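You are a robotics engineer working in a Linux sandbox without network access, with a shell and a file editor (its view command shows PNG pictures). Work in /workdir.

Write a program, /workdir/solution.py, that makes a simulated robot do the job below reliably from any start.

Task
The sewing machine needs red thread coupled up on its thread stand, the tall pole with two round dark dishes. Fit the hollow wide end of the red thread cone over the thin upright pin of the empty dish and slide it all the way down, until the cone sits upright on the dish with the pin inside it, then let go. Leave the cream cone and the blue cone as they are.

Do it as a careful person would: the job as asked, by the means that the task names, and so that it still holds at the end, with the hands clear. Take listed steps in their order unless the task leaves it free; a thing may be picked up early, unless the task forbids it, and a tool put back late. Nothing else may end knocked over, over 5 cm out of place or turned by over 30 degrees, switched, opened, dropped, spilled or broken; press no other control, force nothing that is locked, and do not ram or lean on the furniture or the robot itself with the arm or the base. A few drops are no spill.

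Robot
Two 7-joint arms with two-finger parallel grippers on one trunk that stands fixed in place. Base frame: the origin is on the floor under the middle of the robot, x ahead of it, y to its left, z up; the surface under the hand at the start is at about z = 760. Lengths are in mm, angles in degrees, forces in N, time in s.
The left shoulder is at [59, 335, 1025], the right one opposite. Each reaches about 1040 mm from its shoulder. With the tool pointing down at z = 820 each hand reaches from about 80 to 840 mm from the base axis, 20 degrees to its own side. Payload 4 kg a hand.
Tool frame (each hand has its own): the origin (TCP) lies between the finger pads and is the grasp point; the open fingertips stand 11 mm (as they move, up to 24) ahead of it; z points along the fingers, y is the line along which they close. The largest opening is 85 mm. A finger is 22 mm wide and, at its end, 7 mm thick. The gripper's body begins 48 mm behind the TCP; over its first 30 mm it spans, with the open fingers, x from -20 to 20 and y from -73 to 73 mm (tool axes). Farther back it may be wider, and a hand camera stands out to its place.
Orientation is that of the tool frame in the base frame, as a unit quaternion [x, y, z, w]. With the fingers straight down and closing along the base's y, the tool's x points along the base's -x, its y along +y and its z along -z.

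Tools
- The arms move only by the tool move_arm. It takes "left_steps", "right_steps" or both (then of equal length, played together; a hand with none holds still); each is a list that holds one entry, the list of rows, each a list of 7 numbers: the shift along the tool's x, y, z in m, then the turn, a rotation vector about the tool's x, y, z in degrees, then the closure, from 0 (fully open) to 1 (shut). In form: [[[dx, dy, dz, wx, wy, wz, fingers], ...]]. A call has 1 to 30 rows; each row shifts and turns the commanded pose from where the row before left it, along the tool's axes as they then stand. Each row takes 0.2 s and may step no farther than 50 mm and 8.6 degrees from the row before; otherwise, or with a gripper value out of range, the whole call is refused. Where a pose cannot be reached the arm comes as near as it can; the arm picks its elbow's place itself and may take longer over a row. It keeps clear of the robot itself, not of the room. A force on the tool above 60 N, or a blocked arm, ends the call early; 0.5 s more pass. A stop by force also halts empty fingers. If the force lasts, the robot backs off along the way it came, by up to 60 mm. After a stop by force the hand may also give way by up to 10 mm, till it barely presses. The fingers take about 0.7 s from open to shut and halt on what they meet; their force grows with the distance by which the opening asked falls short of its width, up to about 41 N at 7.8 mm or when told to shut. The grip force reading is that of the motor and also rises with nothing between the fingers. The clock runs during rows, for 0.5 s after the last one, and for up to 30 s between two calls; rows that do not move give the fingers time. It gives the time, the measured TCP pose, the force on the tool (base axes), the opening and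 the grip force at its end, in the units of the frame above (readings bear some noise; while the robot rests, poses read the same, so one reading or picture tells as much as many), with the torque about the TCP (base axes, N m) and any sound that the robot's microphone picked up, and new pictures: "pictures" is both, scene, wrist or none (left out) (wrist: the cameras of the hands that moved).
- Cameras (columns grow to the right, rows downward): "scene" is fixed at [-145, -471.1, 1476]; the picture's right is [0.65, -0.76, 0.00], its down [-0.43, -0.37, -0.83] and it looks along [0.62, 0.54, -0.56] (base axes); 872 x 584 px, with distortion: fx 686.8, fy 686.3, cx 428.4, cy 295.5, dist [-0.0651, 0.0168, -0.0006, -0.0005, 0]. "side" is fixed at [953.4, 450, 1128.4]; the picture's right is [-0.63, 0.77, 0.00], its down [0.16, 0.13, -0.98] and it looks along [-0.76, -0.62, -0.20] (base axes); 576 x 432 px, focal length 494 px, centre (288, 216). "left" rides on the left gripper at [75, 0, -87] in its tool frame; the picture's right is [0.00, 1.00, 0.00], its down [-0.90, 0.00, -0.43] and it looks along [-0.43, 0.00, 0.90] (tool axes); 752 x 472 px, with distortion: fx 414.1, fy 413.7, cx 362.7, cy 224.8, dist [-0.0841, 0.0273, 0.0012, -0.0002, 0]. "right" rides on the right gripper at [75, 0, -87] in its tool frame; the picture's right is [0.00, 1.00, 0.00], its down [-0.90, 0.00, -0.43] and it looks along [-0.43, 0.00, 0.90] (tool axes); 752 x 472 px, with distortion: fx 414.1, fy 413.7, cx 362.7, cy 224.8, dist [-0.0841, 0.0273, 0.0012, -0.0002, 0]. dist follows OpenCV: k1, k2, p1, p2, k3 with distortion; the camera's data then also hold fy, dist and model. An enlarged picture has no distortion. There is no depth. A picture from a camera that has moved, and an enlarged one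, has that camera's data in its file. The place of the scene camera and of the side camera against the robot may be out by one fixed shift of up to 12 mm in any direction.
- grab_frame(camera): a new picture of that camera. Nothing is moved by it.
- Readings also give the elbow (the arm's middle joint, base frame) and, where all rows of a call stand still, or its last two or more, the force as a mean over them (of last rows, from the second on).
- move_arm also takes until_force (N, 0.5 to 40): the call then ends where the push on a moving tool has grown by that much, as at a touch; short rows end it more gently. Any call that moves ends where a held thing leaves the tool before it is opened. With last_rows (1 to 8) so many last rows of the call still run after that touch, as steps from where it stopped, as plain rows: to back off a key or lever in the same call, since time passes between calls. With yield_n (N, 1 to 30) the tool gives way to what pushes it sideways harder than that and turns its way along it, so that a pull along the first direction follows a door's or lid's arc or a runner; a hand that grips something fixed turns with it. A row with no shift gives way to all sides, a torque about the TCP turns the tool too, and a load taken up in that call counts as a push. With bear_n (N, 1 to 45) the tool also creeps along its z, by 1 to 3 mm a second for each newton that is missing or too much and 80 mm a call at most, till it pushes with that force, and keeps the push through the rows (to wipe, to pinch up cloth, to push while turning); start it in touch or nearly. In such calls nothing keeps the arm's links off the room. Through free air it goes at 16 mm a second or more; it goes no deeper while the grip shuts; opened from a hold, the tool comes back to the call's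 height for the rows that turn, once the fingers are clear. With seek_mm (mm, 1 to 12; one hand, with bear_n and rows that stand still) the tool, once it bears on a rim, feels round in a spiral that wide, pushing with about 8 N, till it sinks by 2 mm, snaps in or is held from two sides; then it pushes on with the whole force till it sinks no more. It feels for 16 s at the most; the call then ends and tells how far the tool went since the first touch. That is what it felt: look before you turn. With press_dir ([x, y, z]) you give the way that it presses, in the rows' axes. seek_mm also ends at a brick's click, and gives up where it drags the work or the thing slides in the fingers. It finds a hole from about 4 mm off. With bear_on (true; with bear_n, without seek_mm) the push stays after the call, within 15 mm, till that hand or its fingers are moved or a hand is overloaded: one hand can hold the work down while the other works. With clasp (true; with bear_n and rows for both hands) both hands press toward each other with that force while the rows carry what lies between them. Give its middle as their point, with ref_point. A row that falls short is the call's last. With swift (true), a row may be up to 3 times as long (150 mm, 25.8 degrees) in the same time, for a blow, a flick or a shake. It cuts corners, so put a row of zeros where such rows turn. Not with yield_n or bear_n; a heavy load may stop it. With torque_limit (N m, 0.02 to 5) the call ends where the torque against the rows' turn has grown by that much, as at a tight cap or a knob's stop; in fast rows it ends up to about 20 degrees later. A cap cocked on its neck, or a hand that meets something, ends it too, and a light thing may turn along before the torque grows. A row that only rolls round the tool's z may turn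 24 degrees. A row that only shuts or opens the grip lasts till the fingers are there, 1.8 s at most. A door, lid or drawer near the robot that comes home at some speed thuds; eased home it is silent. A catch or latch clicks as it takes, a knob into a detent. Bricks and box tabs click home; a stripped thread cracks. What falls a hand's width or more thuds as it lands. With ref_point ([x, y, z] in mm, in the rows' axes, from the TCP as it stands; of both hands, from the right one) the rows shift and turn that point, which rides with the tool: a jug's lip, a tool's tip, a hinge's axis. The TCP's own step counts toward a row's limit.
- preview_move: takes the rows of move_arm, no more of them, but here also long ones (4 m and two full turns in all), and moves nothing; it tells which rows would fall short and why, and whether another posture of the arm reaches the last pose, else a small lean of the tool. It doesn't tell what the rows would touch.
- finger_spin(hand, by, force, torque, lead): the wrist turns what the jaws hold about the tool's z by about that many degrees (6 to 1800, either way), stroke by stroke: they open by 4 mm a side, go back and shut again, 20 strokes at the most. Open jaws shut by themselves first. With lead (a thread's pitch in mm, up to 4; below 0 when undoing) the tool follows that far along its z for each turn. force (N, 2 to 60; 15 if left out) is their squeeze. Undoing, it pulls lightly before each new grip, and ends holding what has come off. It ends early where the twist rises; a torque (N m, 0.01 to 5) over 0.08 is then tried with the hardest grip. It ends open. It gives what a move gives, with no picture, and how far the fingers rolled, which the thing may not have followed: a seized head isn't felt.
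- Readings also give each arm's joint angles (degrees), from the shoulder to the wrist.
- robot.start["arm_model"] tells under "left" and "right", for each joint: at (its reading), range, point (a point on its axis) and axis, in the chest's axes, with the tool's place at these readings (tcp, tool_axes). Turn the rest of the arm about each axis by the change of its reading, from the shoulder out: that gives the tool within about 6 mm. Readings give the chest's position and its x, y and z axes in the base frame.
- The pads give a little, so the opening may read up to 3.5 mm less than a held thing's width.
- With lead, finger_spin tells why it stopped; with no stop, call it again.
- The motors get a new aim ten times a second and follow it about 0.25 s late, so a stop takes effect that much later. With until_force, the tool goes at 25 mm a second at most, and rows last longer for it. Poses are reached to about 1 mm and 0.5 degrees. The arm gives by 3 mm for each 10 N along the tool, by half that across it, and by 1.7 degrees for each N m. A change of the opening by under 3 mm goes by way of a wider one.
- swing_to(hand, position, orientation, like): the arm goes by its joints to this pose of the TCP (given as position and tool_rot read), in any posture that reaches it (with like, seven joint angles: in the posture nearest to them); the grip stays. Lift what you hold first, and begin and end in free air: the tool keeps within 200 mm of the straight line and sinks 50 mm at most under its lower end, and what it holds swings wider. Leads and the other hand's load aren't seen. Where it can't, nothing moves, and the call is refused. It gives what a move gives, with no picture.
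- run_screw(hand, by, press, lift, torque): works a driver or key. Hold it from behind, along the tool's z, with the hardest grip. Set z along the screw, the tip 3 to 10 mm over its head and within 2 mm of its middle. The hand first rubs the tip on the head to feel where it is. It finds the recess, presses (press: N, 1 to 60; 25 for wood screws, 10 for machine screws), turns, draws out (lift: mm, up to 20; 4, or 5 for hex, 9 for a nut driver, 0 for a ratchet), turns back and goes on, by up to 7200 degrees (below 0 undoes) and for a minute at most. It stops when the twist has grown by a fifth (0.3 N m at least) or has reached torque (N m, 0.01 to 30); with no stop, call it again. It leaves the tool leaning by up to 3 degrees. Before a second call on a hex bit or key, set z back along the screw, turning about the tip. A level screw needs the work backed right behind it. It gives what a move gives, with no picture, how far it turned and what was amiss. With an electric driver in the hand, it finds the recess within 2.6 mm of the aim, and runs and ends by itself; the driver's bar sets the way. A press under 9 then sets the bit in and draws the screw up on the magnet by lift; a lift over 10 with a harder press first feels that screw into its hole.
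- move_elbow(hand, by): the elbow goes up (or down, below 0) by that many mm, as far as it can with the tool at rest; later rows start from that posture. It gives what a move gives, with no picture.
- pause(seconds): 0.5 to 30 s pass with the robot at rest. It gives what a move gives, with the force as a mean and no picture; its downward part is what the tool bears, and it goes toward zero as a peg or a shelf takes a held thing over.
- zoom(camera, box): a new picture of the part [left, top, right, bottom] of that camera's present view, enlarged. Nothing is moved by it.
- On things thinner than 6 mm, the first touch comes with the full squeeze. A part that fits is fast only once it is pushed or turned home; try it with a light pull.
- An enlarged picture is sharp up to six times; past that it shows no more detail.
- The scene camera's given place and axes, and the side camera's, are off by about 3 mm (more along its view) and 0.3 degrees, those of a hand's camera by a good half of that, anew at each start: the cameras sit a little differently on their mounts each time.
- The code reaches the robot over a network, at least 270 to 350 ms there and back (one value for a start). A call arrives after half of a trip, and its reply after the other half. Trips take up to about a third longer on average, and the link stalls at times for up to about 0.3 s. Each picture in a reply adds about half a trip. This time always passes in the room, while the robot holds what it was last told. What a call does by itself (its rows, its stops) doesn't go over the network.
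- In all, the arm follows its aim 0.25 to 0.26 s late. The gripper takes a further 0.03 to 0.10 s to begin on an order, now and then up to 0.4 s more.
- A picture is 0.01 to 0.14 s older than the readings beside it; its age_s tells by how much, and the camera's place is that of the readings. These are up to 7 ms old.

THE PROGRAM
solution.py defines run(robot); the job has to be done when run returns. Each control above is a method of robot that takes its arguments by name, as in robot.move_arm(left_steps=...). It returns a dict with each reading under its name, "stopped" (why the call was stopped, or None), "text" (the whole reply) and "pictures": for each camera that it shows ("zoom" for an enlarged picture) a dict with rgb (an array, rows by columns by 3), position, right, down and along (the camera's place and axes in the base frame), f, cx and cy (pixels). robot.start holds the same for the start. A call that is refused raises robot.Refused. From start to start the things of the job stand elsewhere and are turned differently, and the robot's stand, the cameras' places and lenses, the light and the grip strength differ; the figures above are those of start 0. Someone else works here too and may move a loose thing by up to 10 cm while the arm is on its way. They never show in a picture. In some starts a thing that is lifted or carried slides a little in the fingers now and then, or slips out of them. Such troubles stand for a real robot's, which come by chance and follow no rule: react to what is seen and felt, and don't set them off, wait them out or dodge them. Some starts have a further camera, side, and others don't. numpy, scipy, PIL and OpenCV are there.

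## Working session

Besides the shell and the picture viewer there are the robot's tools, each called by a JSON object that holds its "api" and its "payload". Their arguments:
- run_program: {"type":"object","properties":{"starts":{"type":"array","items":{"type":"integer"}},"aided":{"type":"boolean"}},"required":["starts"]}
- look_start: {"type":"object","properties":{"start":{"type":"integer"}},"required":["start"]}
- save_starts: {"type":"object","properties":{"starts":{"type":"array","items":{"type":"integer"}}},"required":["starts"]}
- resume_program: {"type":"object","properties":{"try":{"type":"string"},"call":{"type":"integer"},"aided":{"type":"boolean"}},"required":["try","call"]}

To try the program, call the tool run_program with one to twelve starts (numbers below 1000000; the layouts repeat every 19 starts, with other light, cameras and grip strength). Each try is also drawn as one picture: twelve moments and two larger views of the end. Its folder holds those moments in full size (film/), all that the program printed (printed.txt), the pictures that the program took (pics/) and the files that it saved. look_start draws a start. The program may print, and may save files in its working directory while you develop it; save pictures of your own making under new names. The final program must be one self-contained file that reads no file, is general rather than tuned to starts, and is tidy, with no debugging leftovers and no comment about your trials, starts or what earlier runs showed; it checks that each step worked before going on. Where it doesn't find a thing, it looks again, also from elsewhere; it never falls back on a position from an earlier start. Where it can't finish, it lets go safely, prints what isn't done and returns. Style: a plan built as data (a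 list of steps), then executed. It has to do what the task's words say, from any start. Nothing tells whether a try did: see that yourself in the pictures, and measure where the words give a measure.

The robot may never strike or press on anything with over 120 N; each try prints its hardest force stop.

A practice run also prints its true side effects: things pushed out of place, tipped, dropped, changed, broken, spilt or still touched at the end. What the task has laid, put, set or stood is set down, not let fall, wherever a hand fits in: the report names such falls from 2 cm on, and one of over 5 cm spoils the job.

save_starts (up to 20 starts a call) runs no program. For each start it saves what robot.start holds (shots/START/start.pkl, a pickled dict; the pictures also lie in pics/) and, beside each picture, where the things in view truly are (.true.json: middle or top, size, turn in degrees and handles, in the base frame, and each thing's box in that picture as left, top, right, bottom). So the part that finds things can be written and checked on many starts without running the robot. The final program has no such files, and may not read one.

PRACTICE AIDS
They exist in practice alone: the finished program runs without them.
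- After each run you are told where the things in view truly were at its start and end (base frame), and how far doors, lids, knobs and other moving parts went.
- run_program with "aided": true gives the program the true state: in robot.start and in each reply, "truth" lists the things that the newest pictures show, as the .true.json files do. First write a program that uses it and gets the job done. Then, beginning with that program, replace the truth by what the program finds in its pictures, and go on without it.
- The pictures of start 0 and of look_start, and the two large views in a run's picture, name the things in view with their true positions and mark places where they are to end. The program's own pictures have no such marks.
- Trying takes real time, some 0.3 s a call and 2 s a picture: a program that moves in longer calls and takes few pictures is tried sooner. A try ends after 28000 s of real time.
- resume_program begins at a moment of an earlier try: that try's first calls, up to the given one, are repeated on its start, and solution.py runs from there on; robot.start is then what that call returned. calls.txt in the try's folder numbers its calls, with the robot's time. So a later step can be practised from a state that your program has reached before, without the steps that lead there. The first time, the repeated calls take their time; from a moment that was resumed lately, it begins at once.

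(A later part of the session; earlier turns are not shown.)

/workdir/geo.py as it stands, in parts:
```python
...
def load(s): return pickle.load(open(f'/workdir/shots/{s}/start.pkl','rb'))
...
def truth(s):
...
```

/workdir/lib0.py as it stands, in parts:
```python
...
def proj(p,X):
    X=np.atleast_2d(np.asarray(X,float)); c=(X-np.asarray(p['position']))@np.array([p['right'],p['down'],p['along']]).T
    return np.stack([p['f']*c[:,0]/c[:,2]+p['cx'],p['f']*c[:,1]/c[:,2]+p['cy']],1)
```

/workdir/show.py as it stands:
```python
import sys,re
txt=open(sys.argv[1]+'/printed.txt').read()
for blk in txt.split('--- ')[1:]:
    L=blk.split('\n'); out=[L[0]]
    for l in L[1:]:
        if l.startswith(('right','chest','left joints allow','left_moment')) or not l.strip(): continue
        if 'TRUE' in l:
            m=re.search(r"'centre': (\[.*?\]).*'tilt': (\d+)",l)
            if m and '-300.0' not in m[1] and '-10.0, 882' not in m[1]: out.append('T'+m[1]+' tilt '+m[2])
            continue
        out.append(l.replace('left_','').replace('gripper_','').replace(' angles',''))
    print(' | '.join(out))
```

```bash
cd /workdir; python3 show.py runs/003_start9; ls runs/003_start9/pics | grep png | tr '\n' ' '
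```

```text
park stopped None | clock: 4.9 | position: [412.0, 204.1, 1135.2] | tool_rot: [0.0, 1.0, 0.0, 0.0] | force: [-0.3, -0.2, -0.6] | width: 85.3 | grasp_force: 0.2 | joint: [-12.4, 11.4, -40.3, 80.2, 7.3, 91.0, 152.8] | elbow: [138.7, 350.6, 1438.3] | T[358.0, -133.0, 818.0] tilt 0
swing stopped None | clock: 17.5 | position: [358.3, -55.7, 990.2] | tool_rot: [0.665, 0.664, -0.242, 0.241] | force: [0.4, 0.1, 0.1] | width: 85.3 | grasp_force: 0.1 | joint: [40.1, 15.4, 10.1, 115.0, -58.8, 43.7, -78.5] | elbow: [149.4, 260.6, 1428.2] | T[358.0, -133.0, 818.0] tilt 0
left stopped None | taken | T[358.0, -133.0, 818.0] tilt 0
pre stopped None | clock: 19.5 | position: [356.5, -63.4, 921.5] | tool_rot: [0.665, 0.664, -0.243, 0.24] | force: [-0.1, -0.3, 0.2] | width: 85.3 | grasp_force: 0.1 | joint: [37.4, 23.4, 5.6, 120.0, -73.2, 36.8, -61.1] | elbow: [196.6, 235.5, 1411.6] | T[358.0, -133.0, 818.0] tilt 0
pre stopped None | clock: 21.2 | position: [358.0, -75.4, 907.3] | tool_rot: [0.663, 0.666, -0.238, 0.245] | force: [0.6, 0.3, -0.3] | width: 85.3 | grasp_force: 0.1 | joint: [38.0, 25.6, 4.2, 120.1, -77.8, 34.1, -57.5] | elbow: [210.3, 221.5, 1401.6] | T[358.0, -133.0, 818.0] tilt 0
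pre stopped None | clock: 22.7 | position: [358.0, -80.8, 899.3] | tool_rot: [0.665, 0.664, -0.242, 0.241] | force: [0.2, -0.2, 0.2] | width: 85.3 | grasp_force: 0.0 | joint: [38.0, 27.2, 3.7, 119.4, -78.7, 34.1, -56.5] | elbow: [216.5, 216.8, 1396.6] | T[358.0, -133.0, 818.0] tilt 0
at stopped None | clock: 24.8 | position: [359.4, -132.4, 838.3] | tool_rot: [0.664, 0.663, -0.245, 0.242] | force: [0.7, 0.3, -0.3] | width: 85.3 | grasp_force: 0.1 | joint: [41.6, 38.0, 1.0, 115.8, -94.9, 30.1, -43.2] | elbow: [253.2, 162.3, 1354.9] | T[358.0, -133.0, 818.0] tilt 0
shut stopped None | clock: 27.0 | position: [359.0, -131.8, 838.8] | tool_rot: [0.664, 0.663, -0.245, 0.244] | force: [-0.2, 1.0, 0.8] | mean force: [-0.05, 0.26, 0.19] | width: 47.5 | grasp_force: 20.8 | joint: [41.6, 37.9, 1.0, 115.9, -95.2, 30.1, -42.9] | elbow: [259.8, 162.3, 1356.5] | T[359.0, -133.0, 818.0] tilt 0
lift stopped None | clock: 28.8 | position: [358.6, -132.9, 868.9] | tool_rot: [0.665, 0.664, -0.242, 0.241] | force: [0.4, -0.1, -1.1] | width: 47.5 | grasp_force: 20.9 | joint: [42.5, 33.9, 1.6, 114.6, -85.5, 29.9, -54.3] | elbow: [237.9, 175.4, 1372.4] | T[359.0, -134.0, 848.0] tilt 1
pause stopped None | clock: 31.1 | position: [358.4, -133.0, 869.4] | tool_rot: [0.665, 0.664, -0.242, 0.241] | force: [-0.1, 0.3, -0.3] | mean force: [0.18, -0.1, -1.08] | width: 47.5 | grasp_force: 21.0 | joint: [42.4, 33.8, 1.6, 114.6, -85.4, 29.9, -54.4] | elbow: [237.9, 175.4, 1372.4] | T[359.0, -134.0, 848.0] tilt 0
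near stopped None | clock: 34.1 | position: [449.4, 142.4, 852.2] | tool_rot: [0.502, 0.795, -0.182, 0.288] | force: [0.6, 0.5, 0.1] | width: 47.5 | grasp_force: 20.4 | joint: [12.3, 30.2, 14.5, 133.0, -94.4, 42.5, -28.7] | elbow: [270.0, 291.3, 1388.3] | T[450.0, 142.0, 831.0] tilt 0
near stopped None | clock: 36.3 | position: [449.9, 137.7, 997.2] | tool_rot: [0.505, 0.793, -0.182, 0.288] | force: [-0.3, -0.2, -1.3] | width: 47.5 | grasp_force: 20.5 | joint: [17.5, 9.2, 17.6, 122.0, -58.2, 46.5, -74.5] | elbow: [127.1, 312.4, 1438.9] | T[451.0, 137.0, 977.0] tilt 1
over stopped None | clock: 39.3 | position: [580.2, 108.7, 998.6] | tool_rot: [0.507, 0.79, -0.189, 0.288] | force: [-0.7, 0.7, -1.5] | width: 47.5 | grasp_force: 20.6 | joint: [18.4, 25.3, 19.2, 98.8, -58.7, 53.4, -81.2] | elbow: [232.5, 279.2, 1402.9] | T[581.0, 108.0, 978.0] tilt 0
in10 stopped None | clock: 42.0 | position: [578.7, 110.9, 967.1] | tool_rot: [0.505, 0.793, -0.184, 0.287] | force: [0.6, -0.4, -0.4] | width: 47.5 | grasp_force: 21.2 | joint: [17.5, 27.3, 17.8, 102.0, -62.1, 49.9, -76.3] | elbow: [247.8, 278.4, 1397.2] | T[579.0, 110.0, 946.0] tilt 0
in stopped None | clock: 43.5 | position: [579.8, 109.3, 967.0] | tool_rot: [0.506, 0.791, -0.182, 0.291] | force: [0.0, -0.4, -1.5] | width: 47.5 | grasp_force: 21.1 | joint: [17.6, 27.3, 17.6, 102.2, -62.6, 49.3, -75.6] | elbow: [247.8, 278.4, 1397.2] | T[580.0, 108.0, 946.0] tilt 1
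probe stopped stopped in row 16 (left hand): the force on the tool changed by as much as was asked; the commanded pose now lies on the row's line, as far along as the tool got | clock: 47.4 | position: [591.8, 114.0, 966.0] | tool_rot: [0.506, 0.792, -0.182, 0.29] | force: [-1.3, -1.0, -1.1] | width: 47.5 | grasp_force: 20.6 | joint: [16.7, 28.7, 17.8, 100.0, -62.2, 50.6, -76.1] | elbow: [259.9, 277.4, 1394.7] | stopped in row 16 (left hand): the force on the tool changed by as much as was asked; the commanded pose now lies on the row's line, as far along as the tool got | T[592.0, 113.0, 945.0] tilt 0
centre stopped None | clock: 49.1 | position: [580.1, 110.4, 966.4] | tool_rot: [0.505, 0.793, -0.184, 0.287] | force: [0.6, -0.7, -0.4] | width: 47.5 | grasp_force: 20.4 | joint: [17.4, 27.5, 17.7, 101.8, -62.2, 49.8, -76.3] | elbow: [250.4, 275.3, 1396.6] | T[581.0, 109.0, 946.0] tilt 0
probe stopped stopped in row 17 (left hand): the force on the tool changed by as much as was asked; the commanded pose now lies on the row's line, as far along as the tool got | clock: 53.2 | position: [568.1, 104.2, 967.6] | tool_rot: [0.505, 0.793, -0.183, 0.288] | force: [1.4, -0.2, -0.8] | width: 47.5 | grasp_force: 20.5 | joint: [18.3, 26.1, 17.3, 104.0, -62.5, 48.3, -76.2] | elbow: [239.1, 273.4, 1402.4] | stopped in row 17 (left hand): the force on the tool changed by as much as was asked; the commanded pose now lies on the row's line, as far along as the tool got | T[569.0, 103.0, 947.0] tilt 0
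centre stopped None | clock: 54.9 | position: [580.8, 110.1, 966.5] | tool_rot: [0.505, 0.793, -0.184, 0.287] | force: [0.7, -0.3, -1.4] | width: 47.5 | grasp_force: 21.6 | joint: [17.3, 27.6, 17.5, 101.6, -62.0, 49.8, -76.6] | elbow: [246.6, 277.5, 1394.1] | T[581.0, 109.0, 946.0] tilt 0
in stopped None | clock: 56.8 | position: [578.8, 111.2, 941.9] | tool_rot: [0.504, 0.793, -0.184, 0.287] | force: [0.3, -0.5, -0.2] | width: 47.5 | grasp_force: 20.7 | joint: [16.2, 29.5, 16.1, 103.8, -65.4, 47.6, -71.8] | elbow: [262.2, 278.1, 1386.8] | T[579.0, 110.0, 921.0] tilt 0
probe stopped stopped in row 17 (left hand): the force on the tool changed by as much as was asked; the commanded pose now lies on the row's line, as far along as the tool got | clock: 61.1 | position: [590.5, 115.3, 942.4] | tool_rot: [0.504, 0.791, -0.185, 0.292] | force: [-1.4, 0.0, -0.4] | width: 47.5 | grasp_force: 21.2 | joint: [15.0, 30.7, 15.9, 102.1, -65.7, 48.6, -71.1] | elbow: [271.0, 277.1, 1386.4] | stopped in row 17 (left hand): the force on the tool changed by as much as was asked; the commanded pose now lies on the row's line, as far along as the tool got | T[591.0, 114.0, 922.0] tilt 0
centre stopped None | clock: 62.8 | position: [580.0, 109.1, 943.2] | tool_rot: [0.504, 0.794, -0.183, 0.288] | force: [0.1, -0.1, -0.9] | width: 47.5 | grasp_force: 20.4 | joint: [16.4, 29.5, 16.0, 103.6, -65.2, 47.4, -72.2] | elbow: [263.0, 276.3, 1390.6] | T[581.0, 108.0, 922.0] tilt 0
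probe stopped stopped in row 16 (left hand): the force on the tool changed by as much as was asked; the commanded pose now lies on the row's line, as far along as the tool got | clock: 66.9 | position: [568.4, 105.6, 942.2] | tool_rot: [0.504, 0.793, -0.183, 0.288] | force: [0.2, -0.7, -0.8] | width: 47.5 | grasp_force: 20.8 | joint: [16.8, 28.4, 15.4, 105.9, -66.1, 46.1, -71.1] | elbow: [257.1, 281.0, 1392.9] | stopped in row 16 (left hand): the force on the tool changed by as much as was asked; the commanded pose now lies on the row's line, as far along as the tool got | T[569.0, 105.0, 921.0] tilt 0
centre stopped None | clock: 68.7 | position: [580.9, 108.8, 942.4] | tool_rot: [0.509, 0.79, -0.183, 0.29] | force: [0.3, -0.1, -0.8] | width: 47.5 | grasp_force: 21.3 | joint: [16.0, 29.7, 15.6, 103.5, -65.5, 47.3, -71.2] | elbow: [260.7, 279.9, 1389.2] | T[582.0, 108.0, 922.0] tilt 0
in stopped None | clock: 71.0 | position: [580.2, 110.5, 910.2] | tool_rot: [0.504, 0.793, -0.184, 0.287] | force: [-0.7, -0.6, -1.3] | width: 47.5 | grasp_force: 20.9 | joint: [14.6, 32.7, 13.8, 105.5, -69.8, 44.9, -65.7] | elbow: [285.1, 278.8, 1378.0] | T[581.0, 110.0, 889.0] tilt 0
probe stopped stopped in row 11 (left hand): the force on the tool changed by as much as was asked; the commanded pose now lies on the row's line, as far along as the tool got | clock: 74.1 | position: [587.7, 114.7, 913.1] | tool_rot: [0.503, 0.793, -0.188, 0.29] | force: [-0.5, 0.3, -0.7] | width: 47.5 | grasp_force: 20.7 | joint: [13.7, 33.3, 14.0, 104.0, -69.2, 46.3, -66.3] | elbow: [286.4, 279.4, 1373.7] | stopped in row 11 (left hand): the force on the tool changed by as much as was asked; the commanded pose now lies on the row's line, as far along as the tool got | T[588.0, 114.0, 892.0] tilt 0
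centre stopped None | clock: 75.5 | position: [579.3, 110.6, 910.4] | tool_rot: [0.504, 0.794, -0.185, 0.287] | force: [0.4, 0.0, -0.9] | width: 47.5 | grasp_force: 21.0 | joint: [14.5, 32.6, 13.7, 105.7, -69.7, 44.8, -65.8] | elbow: [282.0, 277.8, 1377.8] | T[580.0, 110.0, 889.0] tilt 0
probe stopped stopped in row 12 (left hand): the force on the tool changed by as much as was asked; the commanded pose now lies on the row's line, as far along as the tool got | clock: 78.9 | position: [571.9, 105.6, 911.8] | tool_rot: [0.505, 0.793, -0.181, 0.288] | force: [0.0, 0.5, -1.2] | width: 47.5 | grasp_force: 21.2 | joint: [15.3, 31.7, 13.4, 107.1, -70.2, 43.5, -65.5] | elbow: [274.1, 274.9, 1383.1] | stopped in row 12 (left hand): the force on the tool changed by as much as was asked; the commanded pose now lies on the row's line, as far along as the tool got | T[573.0, 105.0, 891.0] tilt 1
centre stopped None | clock: 80.4 | position: [579.8, 109.8, 910.9] | tool_rot: [0.504, 0.792, -0.185, 0.29] | force: [0.8, -1.1, -2.6] | width: 47.5 | grasp_force: 20.5 | joint: [14.3, 32.6, 13.4, 105.7, -70.1, 44.7, -65.4] | elbow: [280.4, 279.1, 1379.4] | T[580.0, 109.0, 890.0] tilt 0
down stopped stopped in row 6 (left hand): the force on the tool changed by as much as was asked; the commanded pose now lies on the row's line, as far along as the tool got | clock: 82.5 | position: [580.2, 109.5, 903.0] | tool_rot: [0.504, 0.792, -0.185, 0.29] | force: [-0.4, -0.3, -0.1] | width: 47.5 | grasp_force: 20.6 | joint: [13.9, 33.5, 12.9, 106.1, -71.4, 44.1, -63.7] | elbow: [288.2, 278.7, 1374.5] | stopped in row 6 (left hand): the force on the tool changed by as much as was asked; the commanded pose now lies on the row's line, as far along as the tool got | T[581.0, 109.0, 882.0] tilt 0
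open stopped None | clock: 84.5 | position: [580.3, 109.5, 903.2] | tool_rot: [0.505, 0.793, -0.182, 0.288] | force: [-0.7, -0.2, 0.5] | mean force: [-0.05, 0.16, -0.14] | width: 73.1 | grasp_force: 0.0 | joint: [14.4, 33.4, 13.2, 105.9, -70.7, 43.8, -64.4] | elbow: [287.9, 277.0, 1375.4] | T[581.0, 109.0, 882.0] tilt 0
away stopped None | clock: 86.9 | position: [552.7, 167.7, 981.5] | tool_rot: [0.504, 0.794, -0.181, 0.288] | force: [-0.1, 0.9, -0.1] | width: 73.1 | grasp_force: 0.0 | joint: [10.8, 22.8, 18.0, 106.2, -59.1, 53.7, -72.2] | elbow: [222.6, 305.7, 1411.7] | T[581.0, 109.0, 882.0] tilt 0
000_left.png 000_right.png 000_scene.png 000_side.png 004_left.png 005_left.png 005_scene.png 006_left.png 006_scene.png 008_left.png 008_scene.png 009_left.png 009_scene.png 010_left.png 010_scene.png 012_left.png 012_scene.png 013_left.png 013_scene.png 014_left.png 014_scene.png 015_left.png 015_scene.png 017_left.png 020_left.png 024_left.png 027_left.png 031_left.png 034_left.png 037_left.png 037_scene.png 038_left.png 038_scene.png 039_left.png 039_scene.png 
```

View /workdir/runs/003_start9/film.png

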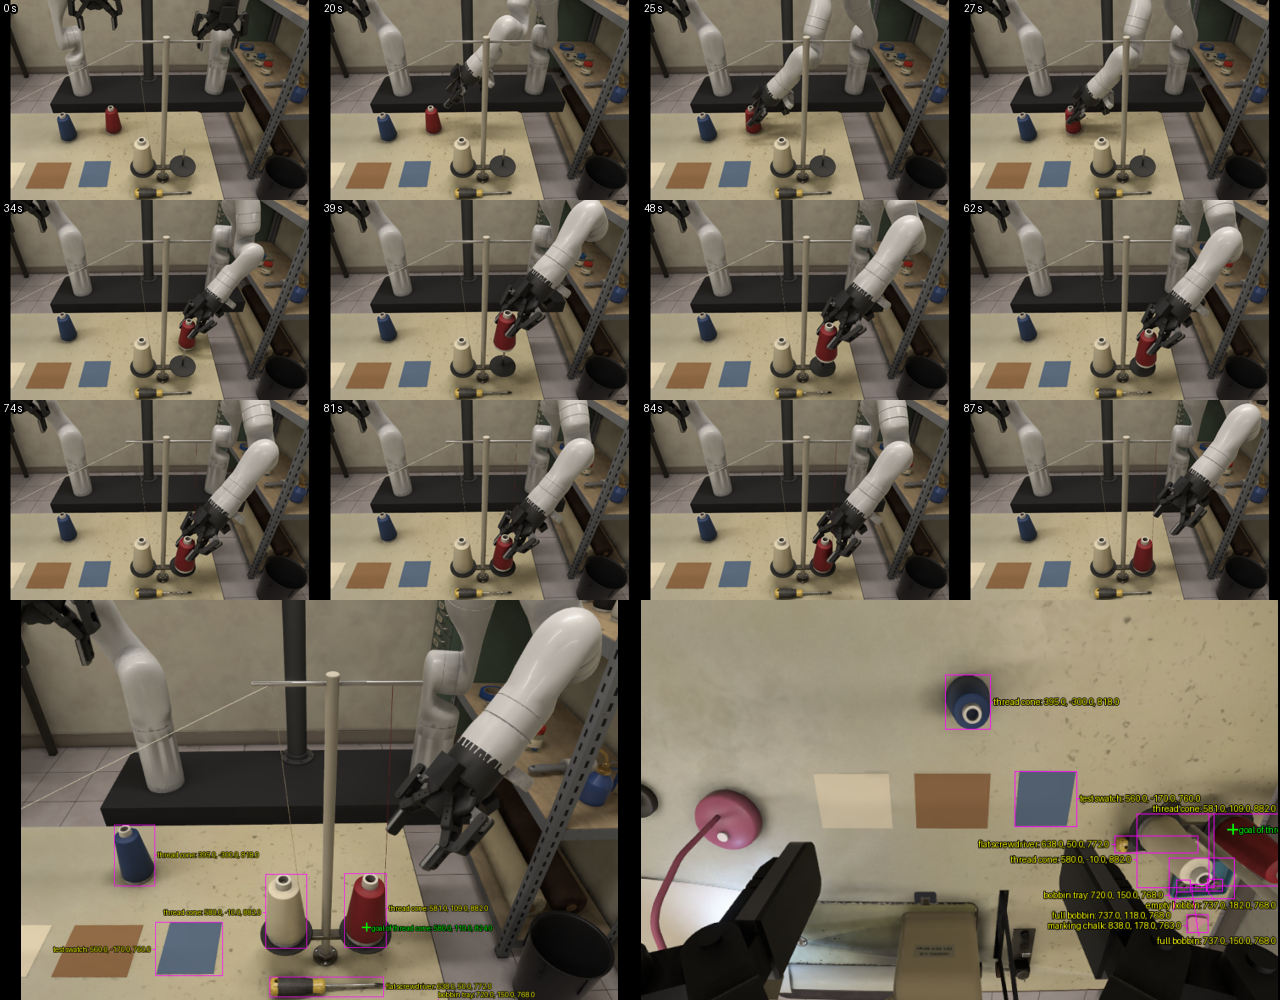

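```bash
cd /workdir; cat > mont.py <<'E'
import cv2, numpy as np, sys
def mont(files,out='/workdir/t.png',cols=3,w=620):
    ims=[]
    for f in files:
        im=cv2.imread(f) if isinstance(f,str) else f
        im=cv2.resize(im,(w,int(w*0.63)),interpolation=cv2.INTER_AREA)
        if isinstance(f,str): cv2.putText(im,'/'.join(f.split('/')[-3::2]),(5,20),0,.5,(0,255,255),1)
        ims.append(im)
    while len(ims)%cols: ims.append(ims[0]*0)
    cv2.imwrite(out,np.vstack([np.hstack(ims[i:i+cols]) for i in range(0,len(ims),cols)]))
if __name__=='__main__':
    mont([f'/workdir/runs/{sys.argv[1]}/pics/{n}.png' for n in sys.argv[2:]])
E
python3 mont.py 003_start9 004_left 005_left 008_left 009_left 012_left 013_left 014_left 015_left 037_left 038_left 039_left 000_left
```

```text
(no output)
```

View /workdir/t.png

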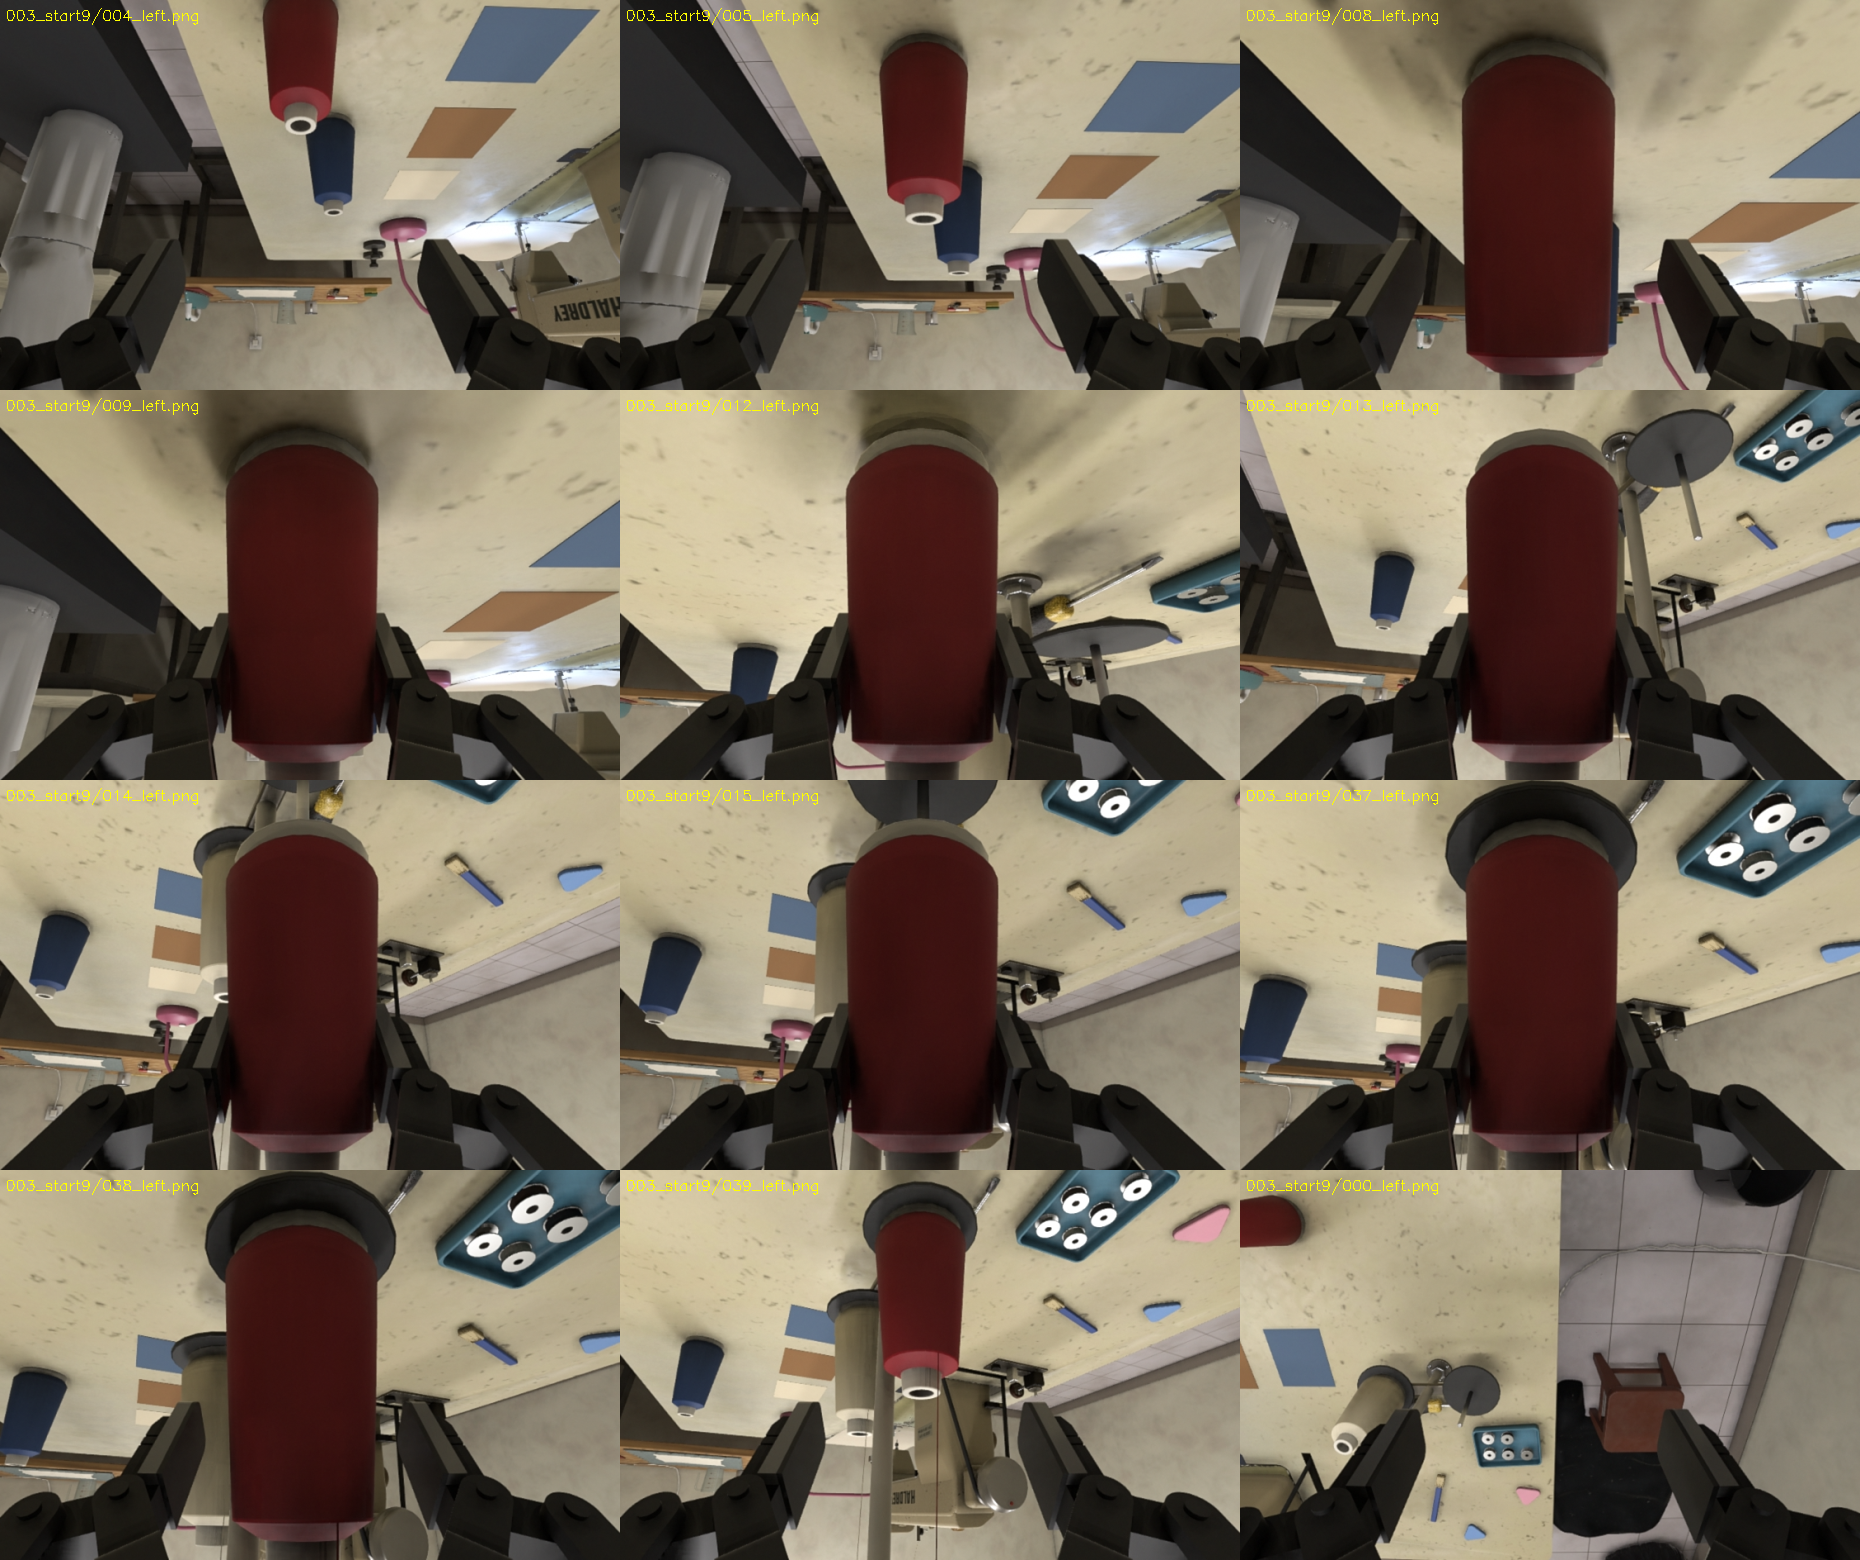

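```bash
cd /workdir; cat > cal.py <<'E'
from geo import *
from scipy.optimize import least_squares
def pic(run,name):
    p=json.load(open(f'/workdir/runs/{run}/pics/{name}.json')); p['rgb']=cv2.imread(f'/workdir/runs/{run}/pics/{name}.png')[:,:,::-1].copy(); return p
def redness(rgb):
    f=cv2.GaussianBlur(rgb.astype(np.float32),(0,0),0.8)
    r,g,b=f[...,0],f[...,1],f[...,2]
    return (r-np.maximum(g,b))/(r+8)
if __name__=='__main__':
    ims=[]
    for run,n in [('003_start9','005_left'),('003_start9','009_left'),('003_start9','039_left'),('002_start9','016_left')]:
        p=pic(run,n); ims+= [p['rgb'][:,:,::-1].copy(), cv2.applyColorMap(np.clip(redness(p['rgb'])*255,0,255).astype(np.uint8),cv2.COLORMAP_JET)]
    for s,c in [(0,'right'),(7,'right'),(2,'scene'),(0,'left')]:
        p=load(s)['pictures'][c]; ims+= [p['rgb'][:,:,::-1].copy(), cv2.applyColorMap(np.clip(redness(p['rgb'])*255,0,255).astype(np.uint8),cv2.COLORMAP_JET)]
    from mont import mont
    mont(ims,cols=4,w=480)
    p=pic('003_start9','005_left')['rgb']
    for nm,(x,y) in dict(red=(370,150),redtop=(345,238),blue=(420,260),cloth=(680,115),brown=(590,215),pink=(490,310),table=(250,60),nub=(368,255)).items(): print(nm,p[y,x])
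E
python3 cal.py
```

```text
red [69 20 17]
redtop [112  41  43]
blue [31 38 52]
cloth [ 87 101 121]
brown [132  98  68]
pink [107  59  69]
table [171 158 125]
nub [112 100  86]
```

View /workdir/t.png

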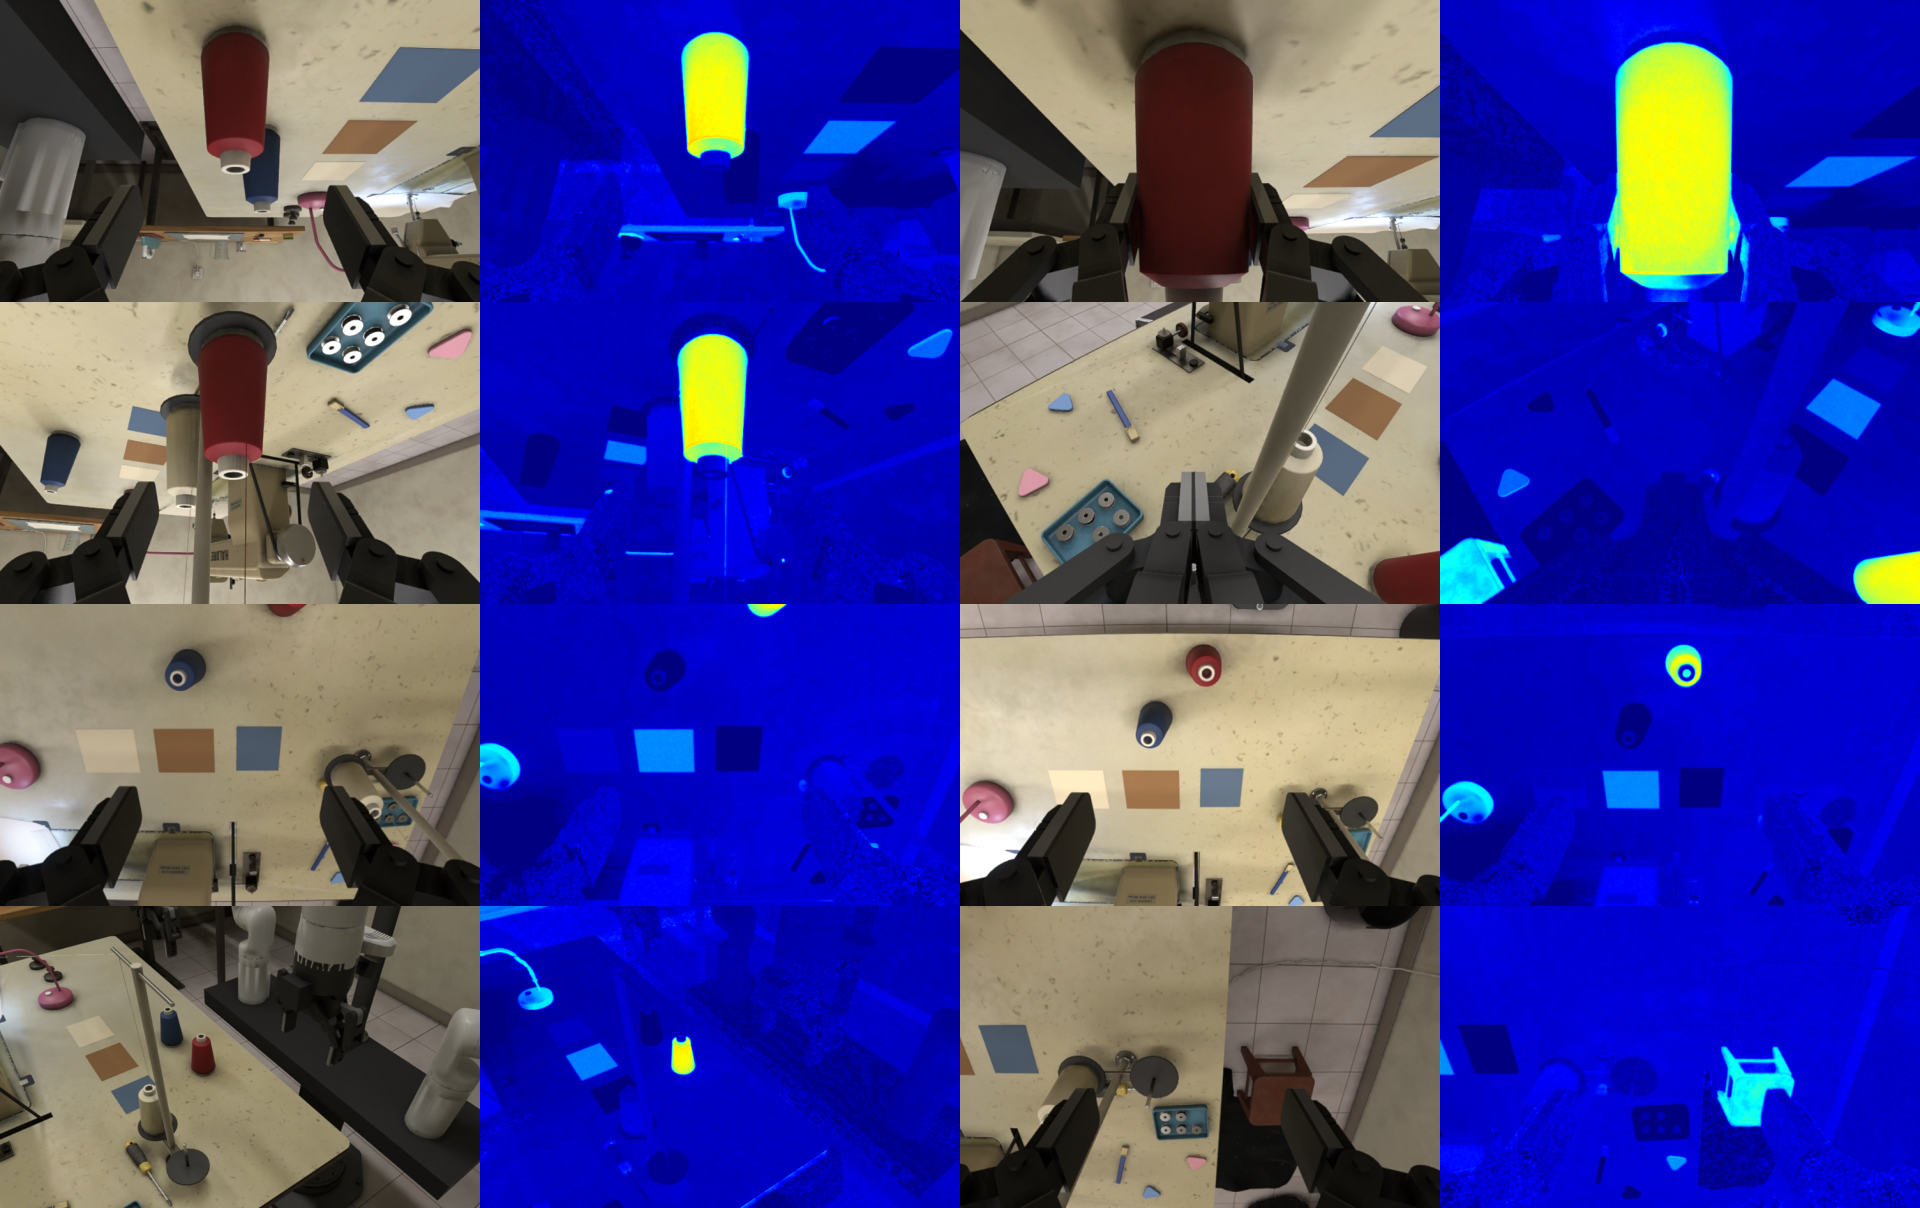

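{"api": "save_starts", "payload": {"starts": [19,20,21,22,23,24,25,26,27,28,29,30,31,32,33,34,35,36,37]}}

```text
shots/19: start.pkl, pics/000_scene.true.json, pics/000_right.true.json, pics/000_left.true.json, pics/000_side.true.json
shots/20: start.pkl, pics/000_scene.true.json, pics/000_right.true.json, pics/000_left.true.json, pics/000_side.true.json
shots/21: start.pkl, pics/000_scene.true.json, pics/000_right.true.json, pics/000_left.true.json, pics/000_side.true.json
shots/22: start.pkl, pics/000_scene.true.json, pics/000_right.true.json, pics/000_left.true.json, pics/000_side.true.json
shots/23: start.pkl, pics/000_scene.true.json, pics/000_right.true.json, pics/000_left.true.json, pics/000_side.true.json
shots/24: start.pkl, pics/000_scene.true.json, pics/000_right.true.json, pics/000_left.true.json, pics/000_side.true.json
shots/25: start.pkl, pics/000_scene.true.json, pics/000_right.true.json, pics/000_left.true.json, pics/000_side.true.json
shots/26: start.pkl, pics/000_scene.true.json, pics/000_right.true.json, pics/000_left.true.json, pics/000_side.true.json
shots/27: start.pkl, pics/000_scene.true.json, pics/000_right.true.json, pics/000_left.true.json, pics/000_side.true.json
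shots/28: start.pkl, pics/000_scene.true.json, pics/000_right.true.json, pics/000_left.true.json, pics/000_side.true.json
shots/29: start.pkl, pics/000_scene.true.json, pics/000_right.true.json, pics/000_left.true.json, pics/000_side.true.json
shots/30: start.pkl, pics/000_scene.true.json, pics/000_right.true.json, pics/000_left.true.json, pics/000_side.true.json
shots/31: start.pkl, pics/000_scene.true.json, pics/000_right.true.json, pics/000_left.true.json, pics/000_side.true.json
shots/32: start.pkl, pics/000_scene.true.json, pics/000_right.true.json, pics/000_left.true.json, pics/000_side.true.json
shots/33: start.pkl, pics/000_scene.true.json, pics/000_right.true.json, pics/000_left.true.json, pics/000_side.true.json
shots/34: start.pkl, pics/000_scene.true.json, pics/000_right.true.json, pics/000_left.true.json, pics/000_side.true.json
shots/35: start.pkl, pics/000_scene.true.json, pics/000_right.true.json, pics/000_left.true.json, pics/000_side.true.json
shots/36: start.pkl, pics/000_scene.true.json, pics/000_right.true.json, pics/000_left.true.json, pics/000_side.true.json
shots/37: start.pkl, pics/000_scene.true.json, pics/000_right.true.json, pics/000_left.true.json, pics/000_side.true.json
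```

```bash
cd /workdir; cat > cal2.py <<'E'
from cal import *
def contour(p):
    m=(redness(p['rgb'])>0.28).astype(np.uint8)
    m=cv2.morphologyEx(m,cv2.MORPH_OPEN,np.ones((3,3)))
    n,lab,st,_=cv2.connectedComponentsWithStats(m)
    hi=redness(p['rgb'])>0.5
    k=np.argmax(np.bincount(lab[hi],minlength=n)[1:])+1
    c=max(cv2.findContours((lab==k).astype(np.uint8),cv2.RETR_EXTERNAL,cv2.CHAIN_APPROX_NONE)[0],key=len)[:,0].astype(float)
    H,W=m.shape
    c=c[(c[:,0]>2)&(c[:,0]<W-3)&(c[:,1]>2)&(c[:,1]<H-3)]
    d=ray(p,c)@Rof(p).T
    return d[:,:2]/d[:,2:]*p['f']
A=np.linspace(0,2*np.pi,48,endpoint=False)
def hull(p,foot,prof):
    P=np.vstack([np.c_[r*np.cos(A),r*np.sin(A),np.full(len(A),z)] for z,r in prof])+foot
    c=(P-p['position'])@Rof(p).T; q=c[:,:2]/c[:,2:]*p['f']
    return q[cv2.convexHull(q.astype(np.float32),returnPoints=False)[:,0]]
def sd(h,pts):
    e=np.roll(h,-1,0)-h; n=np.c_[e[:,1],-e[:,0]]; n/=np.linalg.norm(n,axis=1,keepdims=True)+1e-12
    return (pts@n.T-(n*h).sum(1)).max(1)+0.5
obs=[(pic('003_start9',n),np.array(f,float)) for n,f in [('004_left',(358,-133,760)),('005_left',(358,-133,760)),('006_left',(358,-133,760)),('008_left',(358,-133,760)),('038_left',(581,109,824)),('039_left',(581,109,824)),('000_right',(358,-133,760))]]
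obs+= [(pic('002_start9',n),np.array(f,float)) for n,f in [('004_left',(358,-133,760)),('005_left',(401,-68,760))]]
cs=[contour(p) for p,_ in obs]
def res(x):
    prof=x[:8].reshape(4,2); out=[]
    for i,((p,f),c) in enumerate(zip(obs,cs)):
        out.append(sd(hull(p,f+x[8+3*i:11+3*i],prof),c))
    return np.r_[np.concatenate(out),x[8:]*1.5]
x0=np.r_[5,28,13,31,98,22,104,11,np.zeros(3*len(obs))]
r=least_squares(res,x0,loss='cauchy',f_scale=1,diff_step=None)
np.set_printoptions(precision=1,suppress=True)
print(r.x[:8].reshape(4,2)); print(r.x[8:].reshape(-1,3)); print(np.percentile(abs(r.fun),[50,80,90]))
ims=[]
for i,((p,f),c) in enumerate(zip(obs,cs)):
    im=np.zeros((472,752,3),np.uint8)
    for q in c: cv2.circle(im,(int(q[0]+376),int(q[1]+236)),1,(0,0,255))
    cv2.polylines(im,[(hull(p,f+r.x[8+3*i:11+3*i],r.x[:8].reshape(4,2))+[376,236]).astype(np.int32)],True,(0,255,0))
    ims.append(im)
from mont import mont
mont(ims)
for s in range(38):
    try: d=load(s)
    except: continue
    red,dish=truth(s); out=[]
    for c,p in d['pictures'].items():
        def at(X):
            u,v=proj(p,X)[0].astype(int)
            H,W=p['rgb'].shape[:2]
            return np.median(p['rgb'][v-1:v+2,u-1:u+2].reshape(-1,3),0).astype(int) if 2<u<W-3 and 2<v<H-3 else None
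        if c in('right','scene'): out.append(f"{c} red{at(red+[0,0,-30])} tab{at([dish[0]-110,dish[1]-260,760])} dish{at(dish+[-20,10,0])}")
    print(s,len(d['pictures']),red,dish,' '.join(out), d['pictures']['left']['f'])
E
python3 cal2.py
```

```text
[[  8.3  27.3]
 [ 12.9  30.3]
 [100.8  21.2]
 [105.8  11.5]]
[[ 0.7 -0.3 -0.3]
 [ 0.6  1.2  0.9]
 [ 0.4  1.3  0.6]
 [ 0.5  1.3  0.2]
 [ 0.   1.1 -0. ]
 [-0.4  1.4  0.9]
 [ 0.7 -4.3 -0.7]
 [-1.7  1.  -0.2]
 [-4.8 -3.3 -0.6]]
[0.4 0.8 6.7]
0 4 [ 283. -139.  818.] [580. 110. 824.] scene red[46 11  8] tab[83 79 70] dish[37 36 31] right redNone tab[153 140 109] dish[43 40 36] 414.1
1 4 [452. -75. 818.] [580. 110. 824.] scene red[82 26 22] tab[214 200 166] dish[63 62 56] right red[64 19 16] tab[141 129  98] dish[39 37 33] 414.1
2 4 [ 385. -105.  818.] [580. 160. 824.] scene red[57 18 14] tab[149 139 104] dish[55 53 49] right red[112  90  79] tab[159 147 114] dish[49 47 42] 414.1
3 4 [ 340. -220.  818.] [580.  60. 824.] scene red[72 30 26] tab[159 151 118] dish[65 64 60] right red[110  42  42] tab[179 165 125] dish[49 46 40] 414.1
4 4 [301. -84. 818.] [580. 110. 824.] scene red[79 24 18] tab[163 147 106] dish[65 61 55] right redNone tab[153 141 108] dish[48 45 41] 414.1
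5 4 [385. -60. 818.] [630. 110. 824.] scene red[87 27 24] tab[182 170 134] dish[63 62 58] right red[115  45  47] tab[166 154 122] dish[46 45 42] 414.1
6 4 [ 385. -187.  818.] [630. 110. 824.] scene red[91 27 26] tab[176 165 130] dish[92 85 70] right red[105  45  44] tab[180 165 128] dish[50 48 42] 414.1
7 4 [ 347. -264.  818.] [630.  60. 824.] scene red[110  32  30] tab[223 204 165] dish[243 231 210] right red[106  70  57] tab[226 208 162] dish[60 58 51] 414.1
8 4 [ 446. -134.  818.] [580.  60. 824.] scene red[107  32  28] tabNone dish[117 102  78] right red[62 20 17] tab[169 157 126] dish[41 40 36] 414.1
9 4 [ 358. -133.  818.] [580. 110. 824.] scene red[93 27 23] tab[202 180 140] dish[58 54 50] right red[98 38 39] tab[179 167 131] dish[50 49 44] 414.1
10 4 [ 287. -146.  818.] [530. 110. 824.] scene red[88 27 25] tab[182 167 131] dish[23 22 20] right redNone tab[199 183 145] dish[50 47 43] 414.1
11 4 [ 367. -194.  818.] [580. 110. 824.] scene red[69 21 17] tab[154 144 110] dish[58 57 52] right red[64 40 33] tab[179 164 122] dish[52 50 43] 414.1
12 4 [ 406. -137.  818.] [630.  60. 824.] scene red[77 24 21] tab[176 166 132] dish[58 57 54] right red[115  36  35] tab[222 201 156] dish[20 18 13] 414.1
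13 4 [379. -84. 818.] [530. 110. 824.] scene red[107  31  28] tab[191 174 136] dish[53 50 45] right red[131  54  52] tab[188 176 136] dish[48 46 41] 414.1
14 4 [386. -42. 818.] [580. 110. 824.] scene red[73 23 20] tab[187 178 153] dish[56 55 51] right red[126  46  46] tab[199 181 143] dish[55 52 48] 414.1
15 4 [ 285. -130.  818.] [580. 110. 824.] scene red[62 19 16] tab[144 136 108] dish[47 46 43] right redNone tab[147 139 105] dish[46 46 41] 414.1
16 4 [ 408. -130.  818.] [580.  60. 824.] scene red[87 27 25] tab[174 160 130] dish[62 60 58] right red[69 19 15] tab[185 171 135] dish[51 49 44] 414.1
17 4 [402. -69. 818.] [630. 110. 824.] scene red[97 30 25] tab[206 185 143] dish[69 63 57] right red[74 18 16] tab[189 167 132] dish[24 21 17] 414.1
18 4 [297. -94. 818.] [580.  60. 824.] scene red[120  36  32] tabNone dish[218 208 183] right redNone tab[133 121  93] dish[39 35 32] 414.1
19 4 [ 283. -139.  818.] [580. 110. 824.] scene red[96 29 26] tab[184 167 131] dish[60 58 53] right redNone tab[153 140 106] dish[41 40 34] 414.1
20 4 [452. -75. 818.] [580. 110. 824.] scene red[252 239 208] tab[215 199 160] dish[69 66 64] right red[48 13 13] tab[137 128 109] dish[34 34 33] 414.1
21 4 [ 385. -105.  818.] [580. 160. 824.] scene red[71 21 17] tab[171 157 121] dish[51 49 45] right red[100  34  34] tab[170 155 122] dish[37 36 32] 414.1
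22 4 [ 340. -220.  818.] [580.  60. 824.] scene red[49 14 11] tab[159 145 112] dish[45 42 37] right red[63 35 33] tab[170 155 118] dish[45 42 38] 414.1
23 4 [301. -84. 818.] [580. 110. 824.] scene red[65 21 19] tab[137 133 104] dish[55 57 56] right redNone tab[145 129  96] dish[45 41 37] 414.1
24 4 [385. -60. 818.] [630. 110. 824.] scene red[113  36  33] tab[220 211 170] dish[67 68 63] right red[117  43  44] tab[185 178 139] dish[15 15 11] 414.1
25 4 [ 385. -187.  818.] [630. 110. 824.] scene red[61 18 14] tab[183 173 136] dish[58 57 54] right red[75 55 46] tab[168 153 120] dish[46 45 40] 414.1
26 4 [ 347. -264.  818.] [630.  60. 824.] scene red[70 23 20] tab[173 165 131] dish[64 65 62] right redNone tab[172 160 128] dish[46 45 41] 414.1
27 4 [ 446. -134.  818.] [580.  60. 824.] scene red[78 25 22] tab[150 136 103] dish[65 62 59] right red[98 34 36] tab[134 124  99] dish[39 38 35] 414.1
28 4 [ 358. -133.  818.] [580. 110. 824.] scene red[67 17 13] tab[134 114  90] dish[50 44 38] right red[175 167 158] tab[133 125  99] dish[42 41 39] 414.1
29 4 [ 287. -146.  818.] [530. 110. 824.] scene red[55 16 13] tab[161 146 113] dish[40 38 33] right redNone tab[142 141 118] dish[33 35 33] 414.1
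30 4 [ 367. -194.  818.] [580. 110. 824.] scene red[86 23 22] tab[162 147 116] dish[84 74 58] right red[52 27 26] tab[155 144 111] dish[46 45 40] 414.1
31 4 [ 406. -137.  818.] [630.  60. 824.] scene red[84 23 19] tab[194 169 127] dish[64 57 51] right red[111  42  44] tab[164 159 128] dish[43 43 40] 414.1
32 4 [379. -84. 818.] [530. 110. 824.] scene red[74 23 20] tab[160 148 116] dish[55 53 50] right red[125 100  87] tab[173 158 124] dish[44 40 36] 414.1
33 4 [386. -42. 818.] [580. 110. 824.] scene red[96 29 26] tab[174 158 121] dish[43 40 33] right red[130  51  53] tab[152 146 114] dish[44 44 41] 414.1
34 4 [ 285. -130.  818.] [580. 110. 824.] scene red[115  35  33] tab[196 181 143] dish[123 113  91] right redNone tab[155 147 114] dish[48 48 44] 414.1
35 4 [ 408. -130.  818.] [580.  60. 824.] scene red[80 25 20] tab[197 175 133] dish[55 49 44] right red[76 25 24] tab[154 147 121] dish[40 40 37] 414.1
36 4 [402. -69. 818.] [630. 110. 824.] scene red[93 28 26] tab[182 172 138] dish[60 59 55] right red[72 21 19] tab[156 146 114] dish[41 40 35] 414.1
37 4 [297. -94. 818.] [580.  60. 824.] scene red[87 27 24] tab[175 162 127] dish[34 32 27] right redNone tab[144 133 103] dish[38 36 32] 414.1
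```

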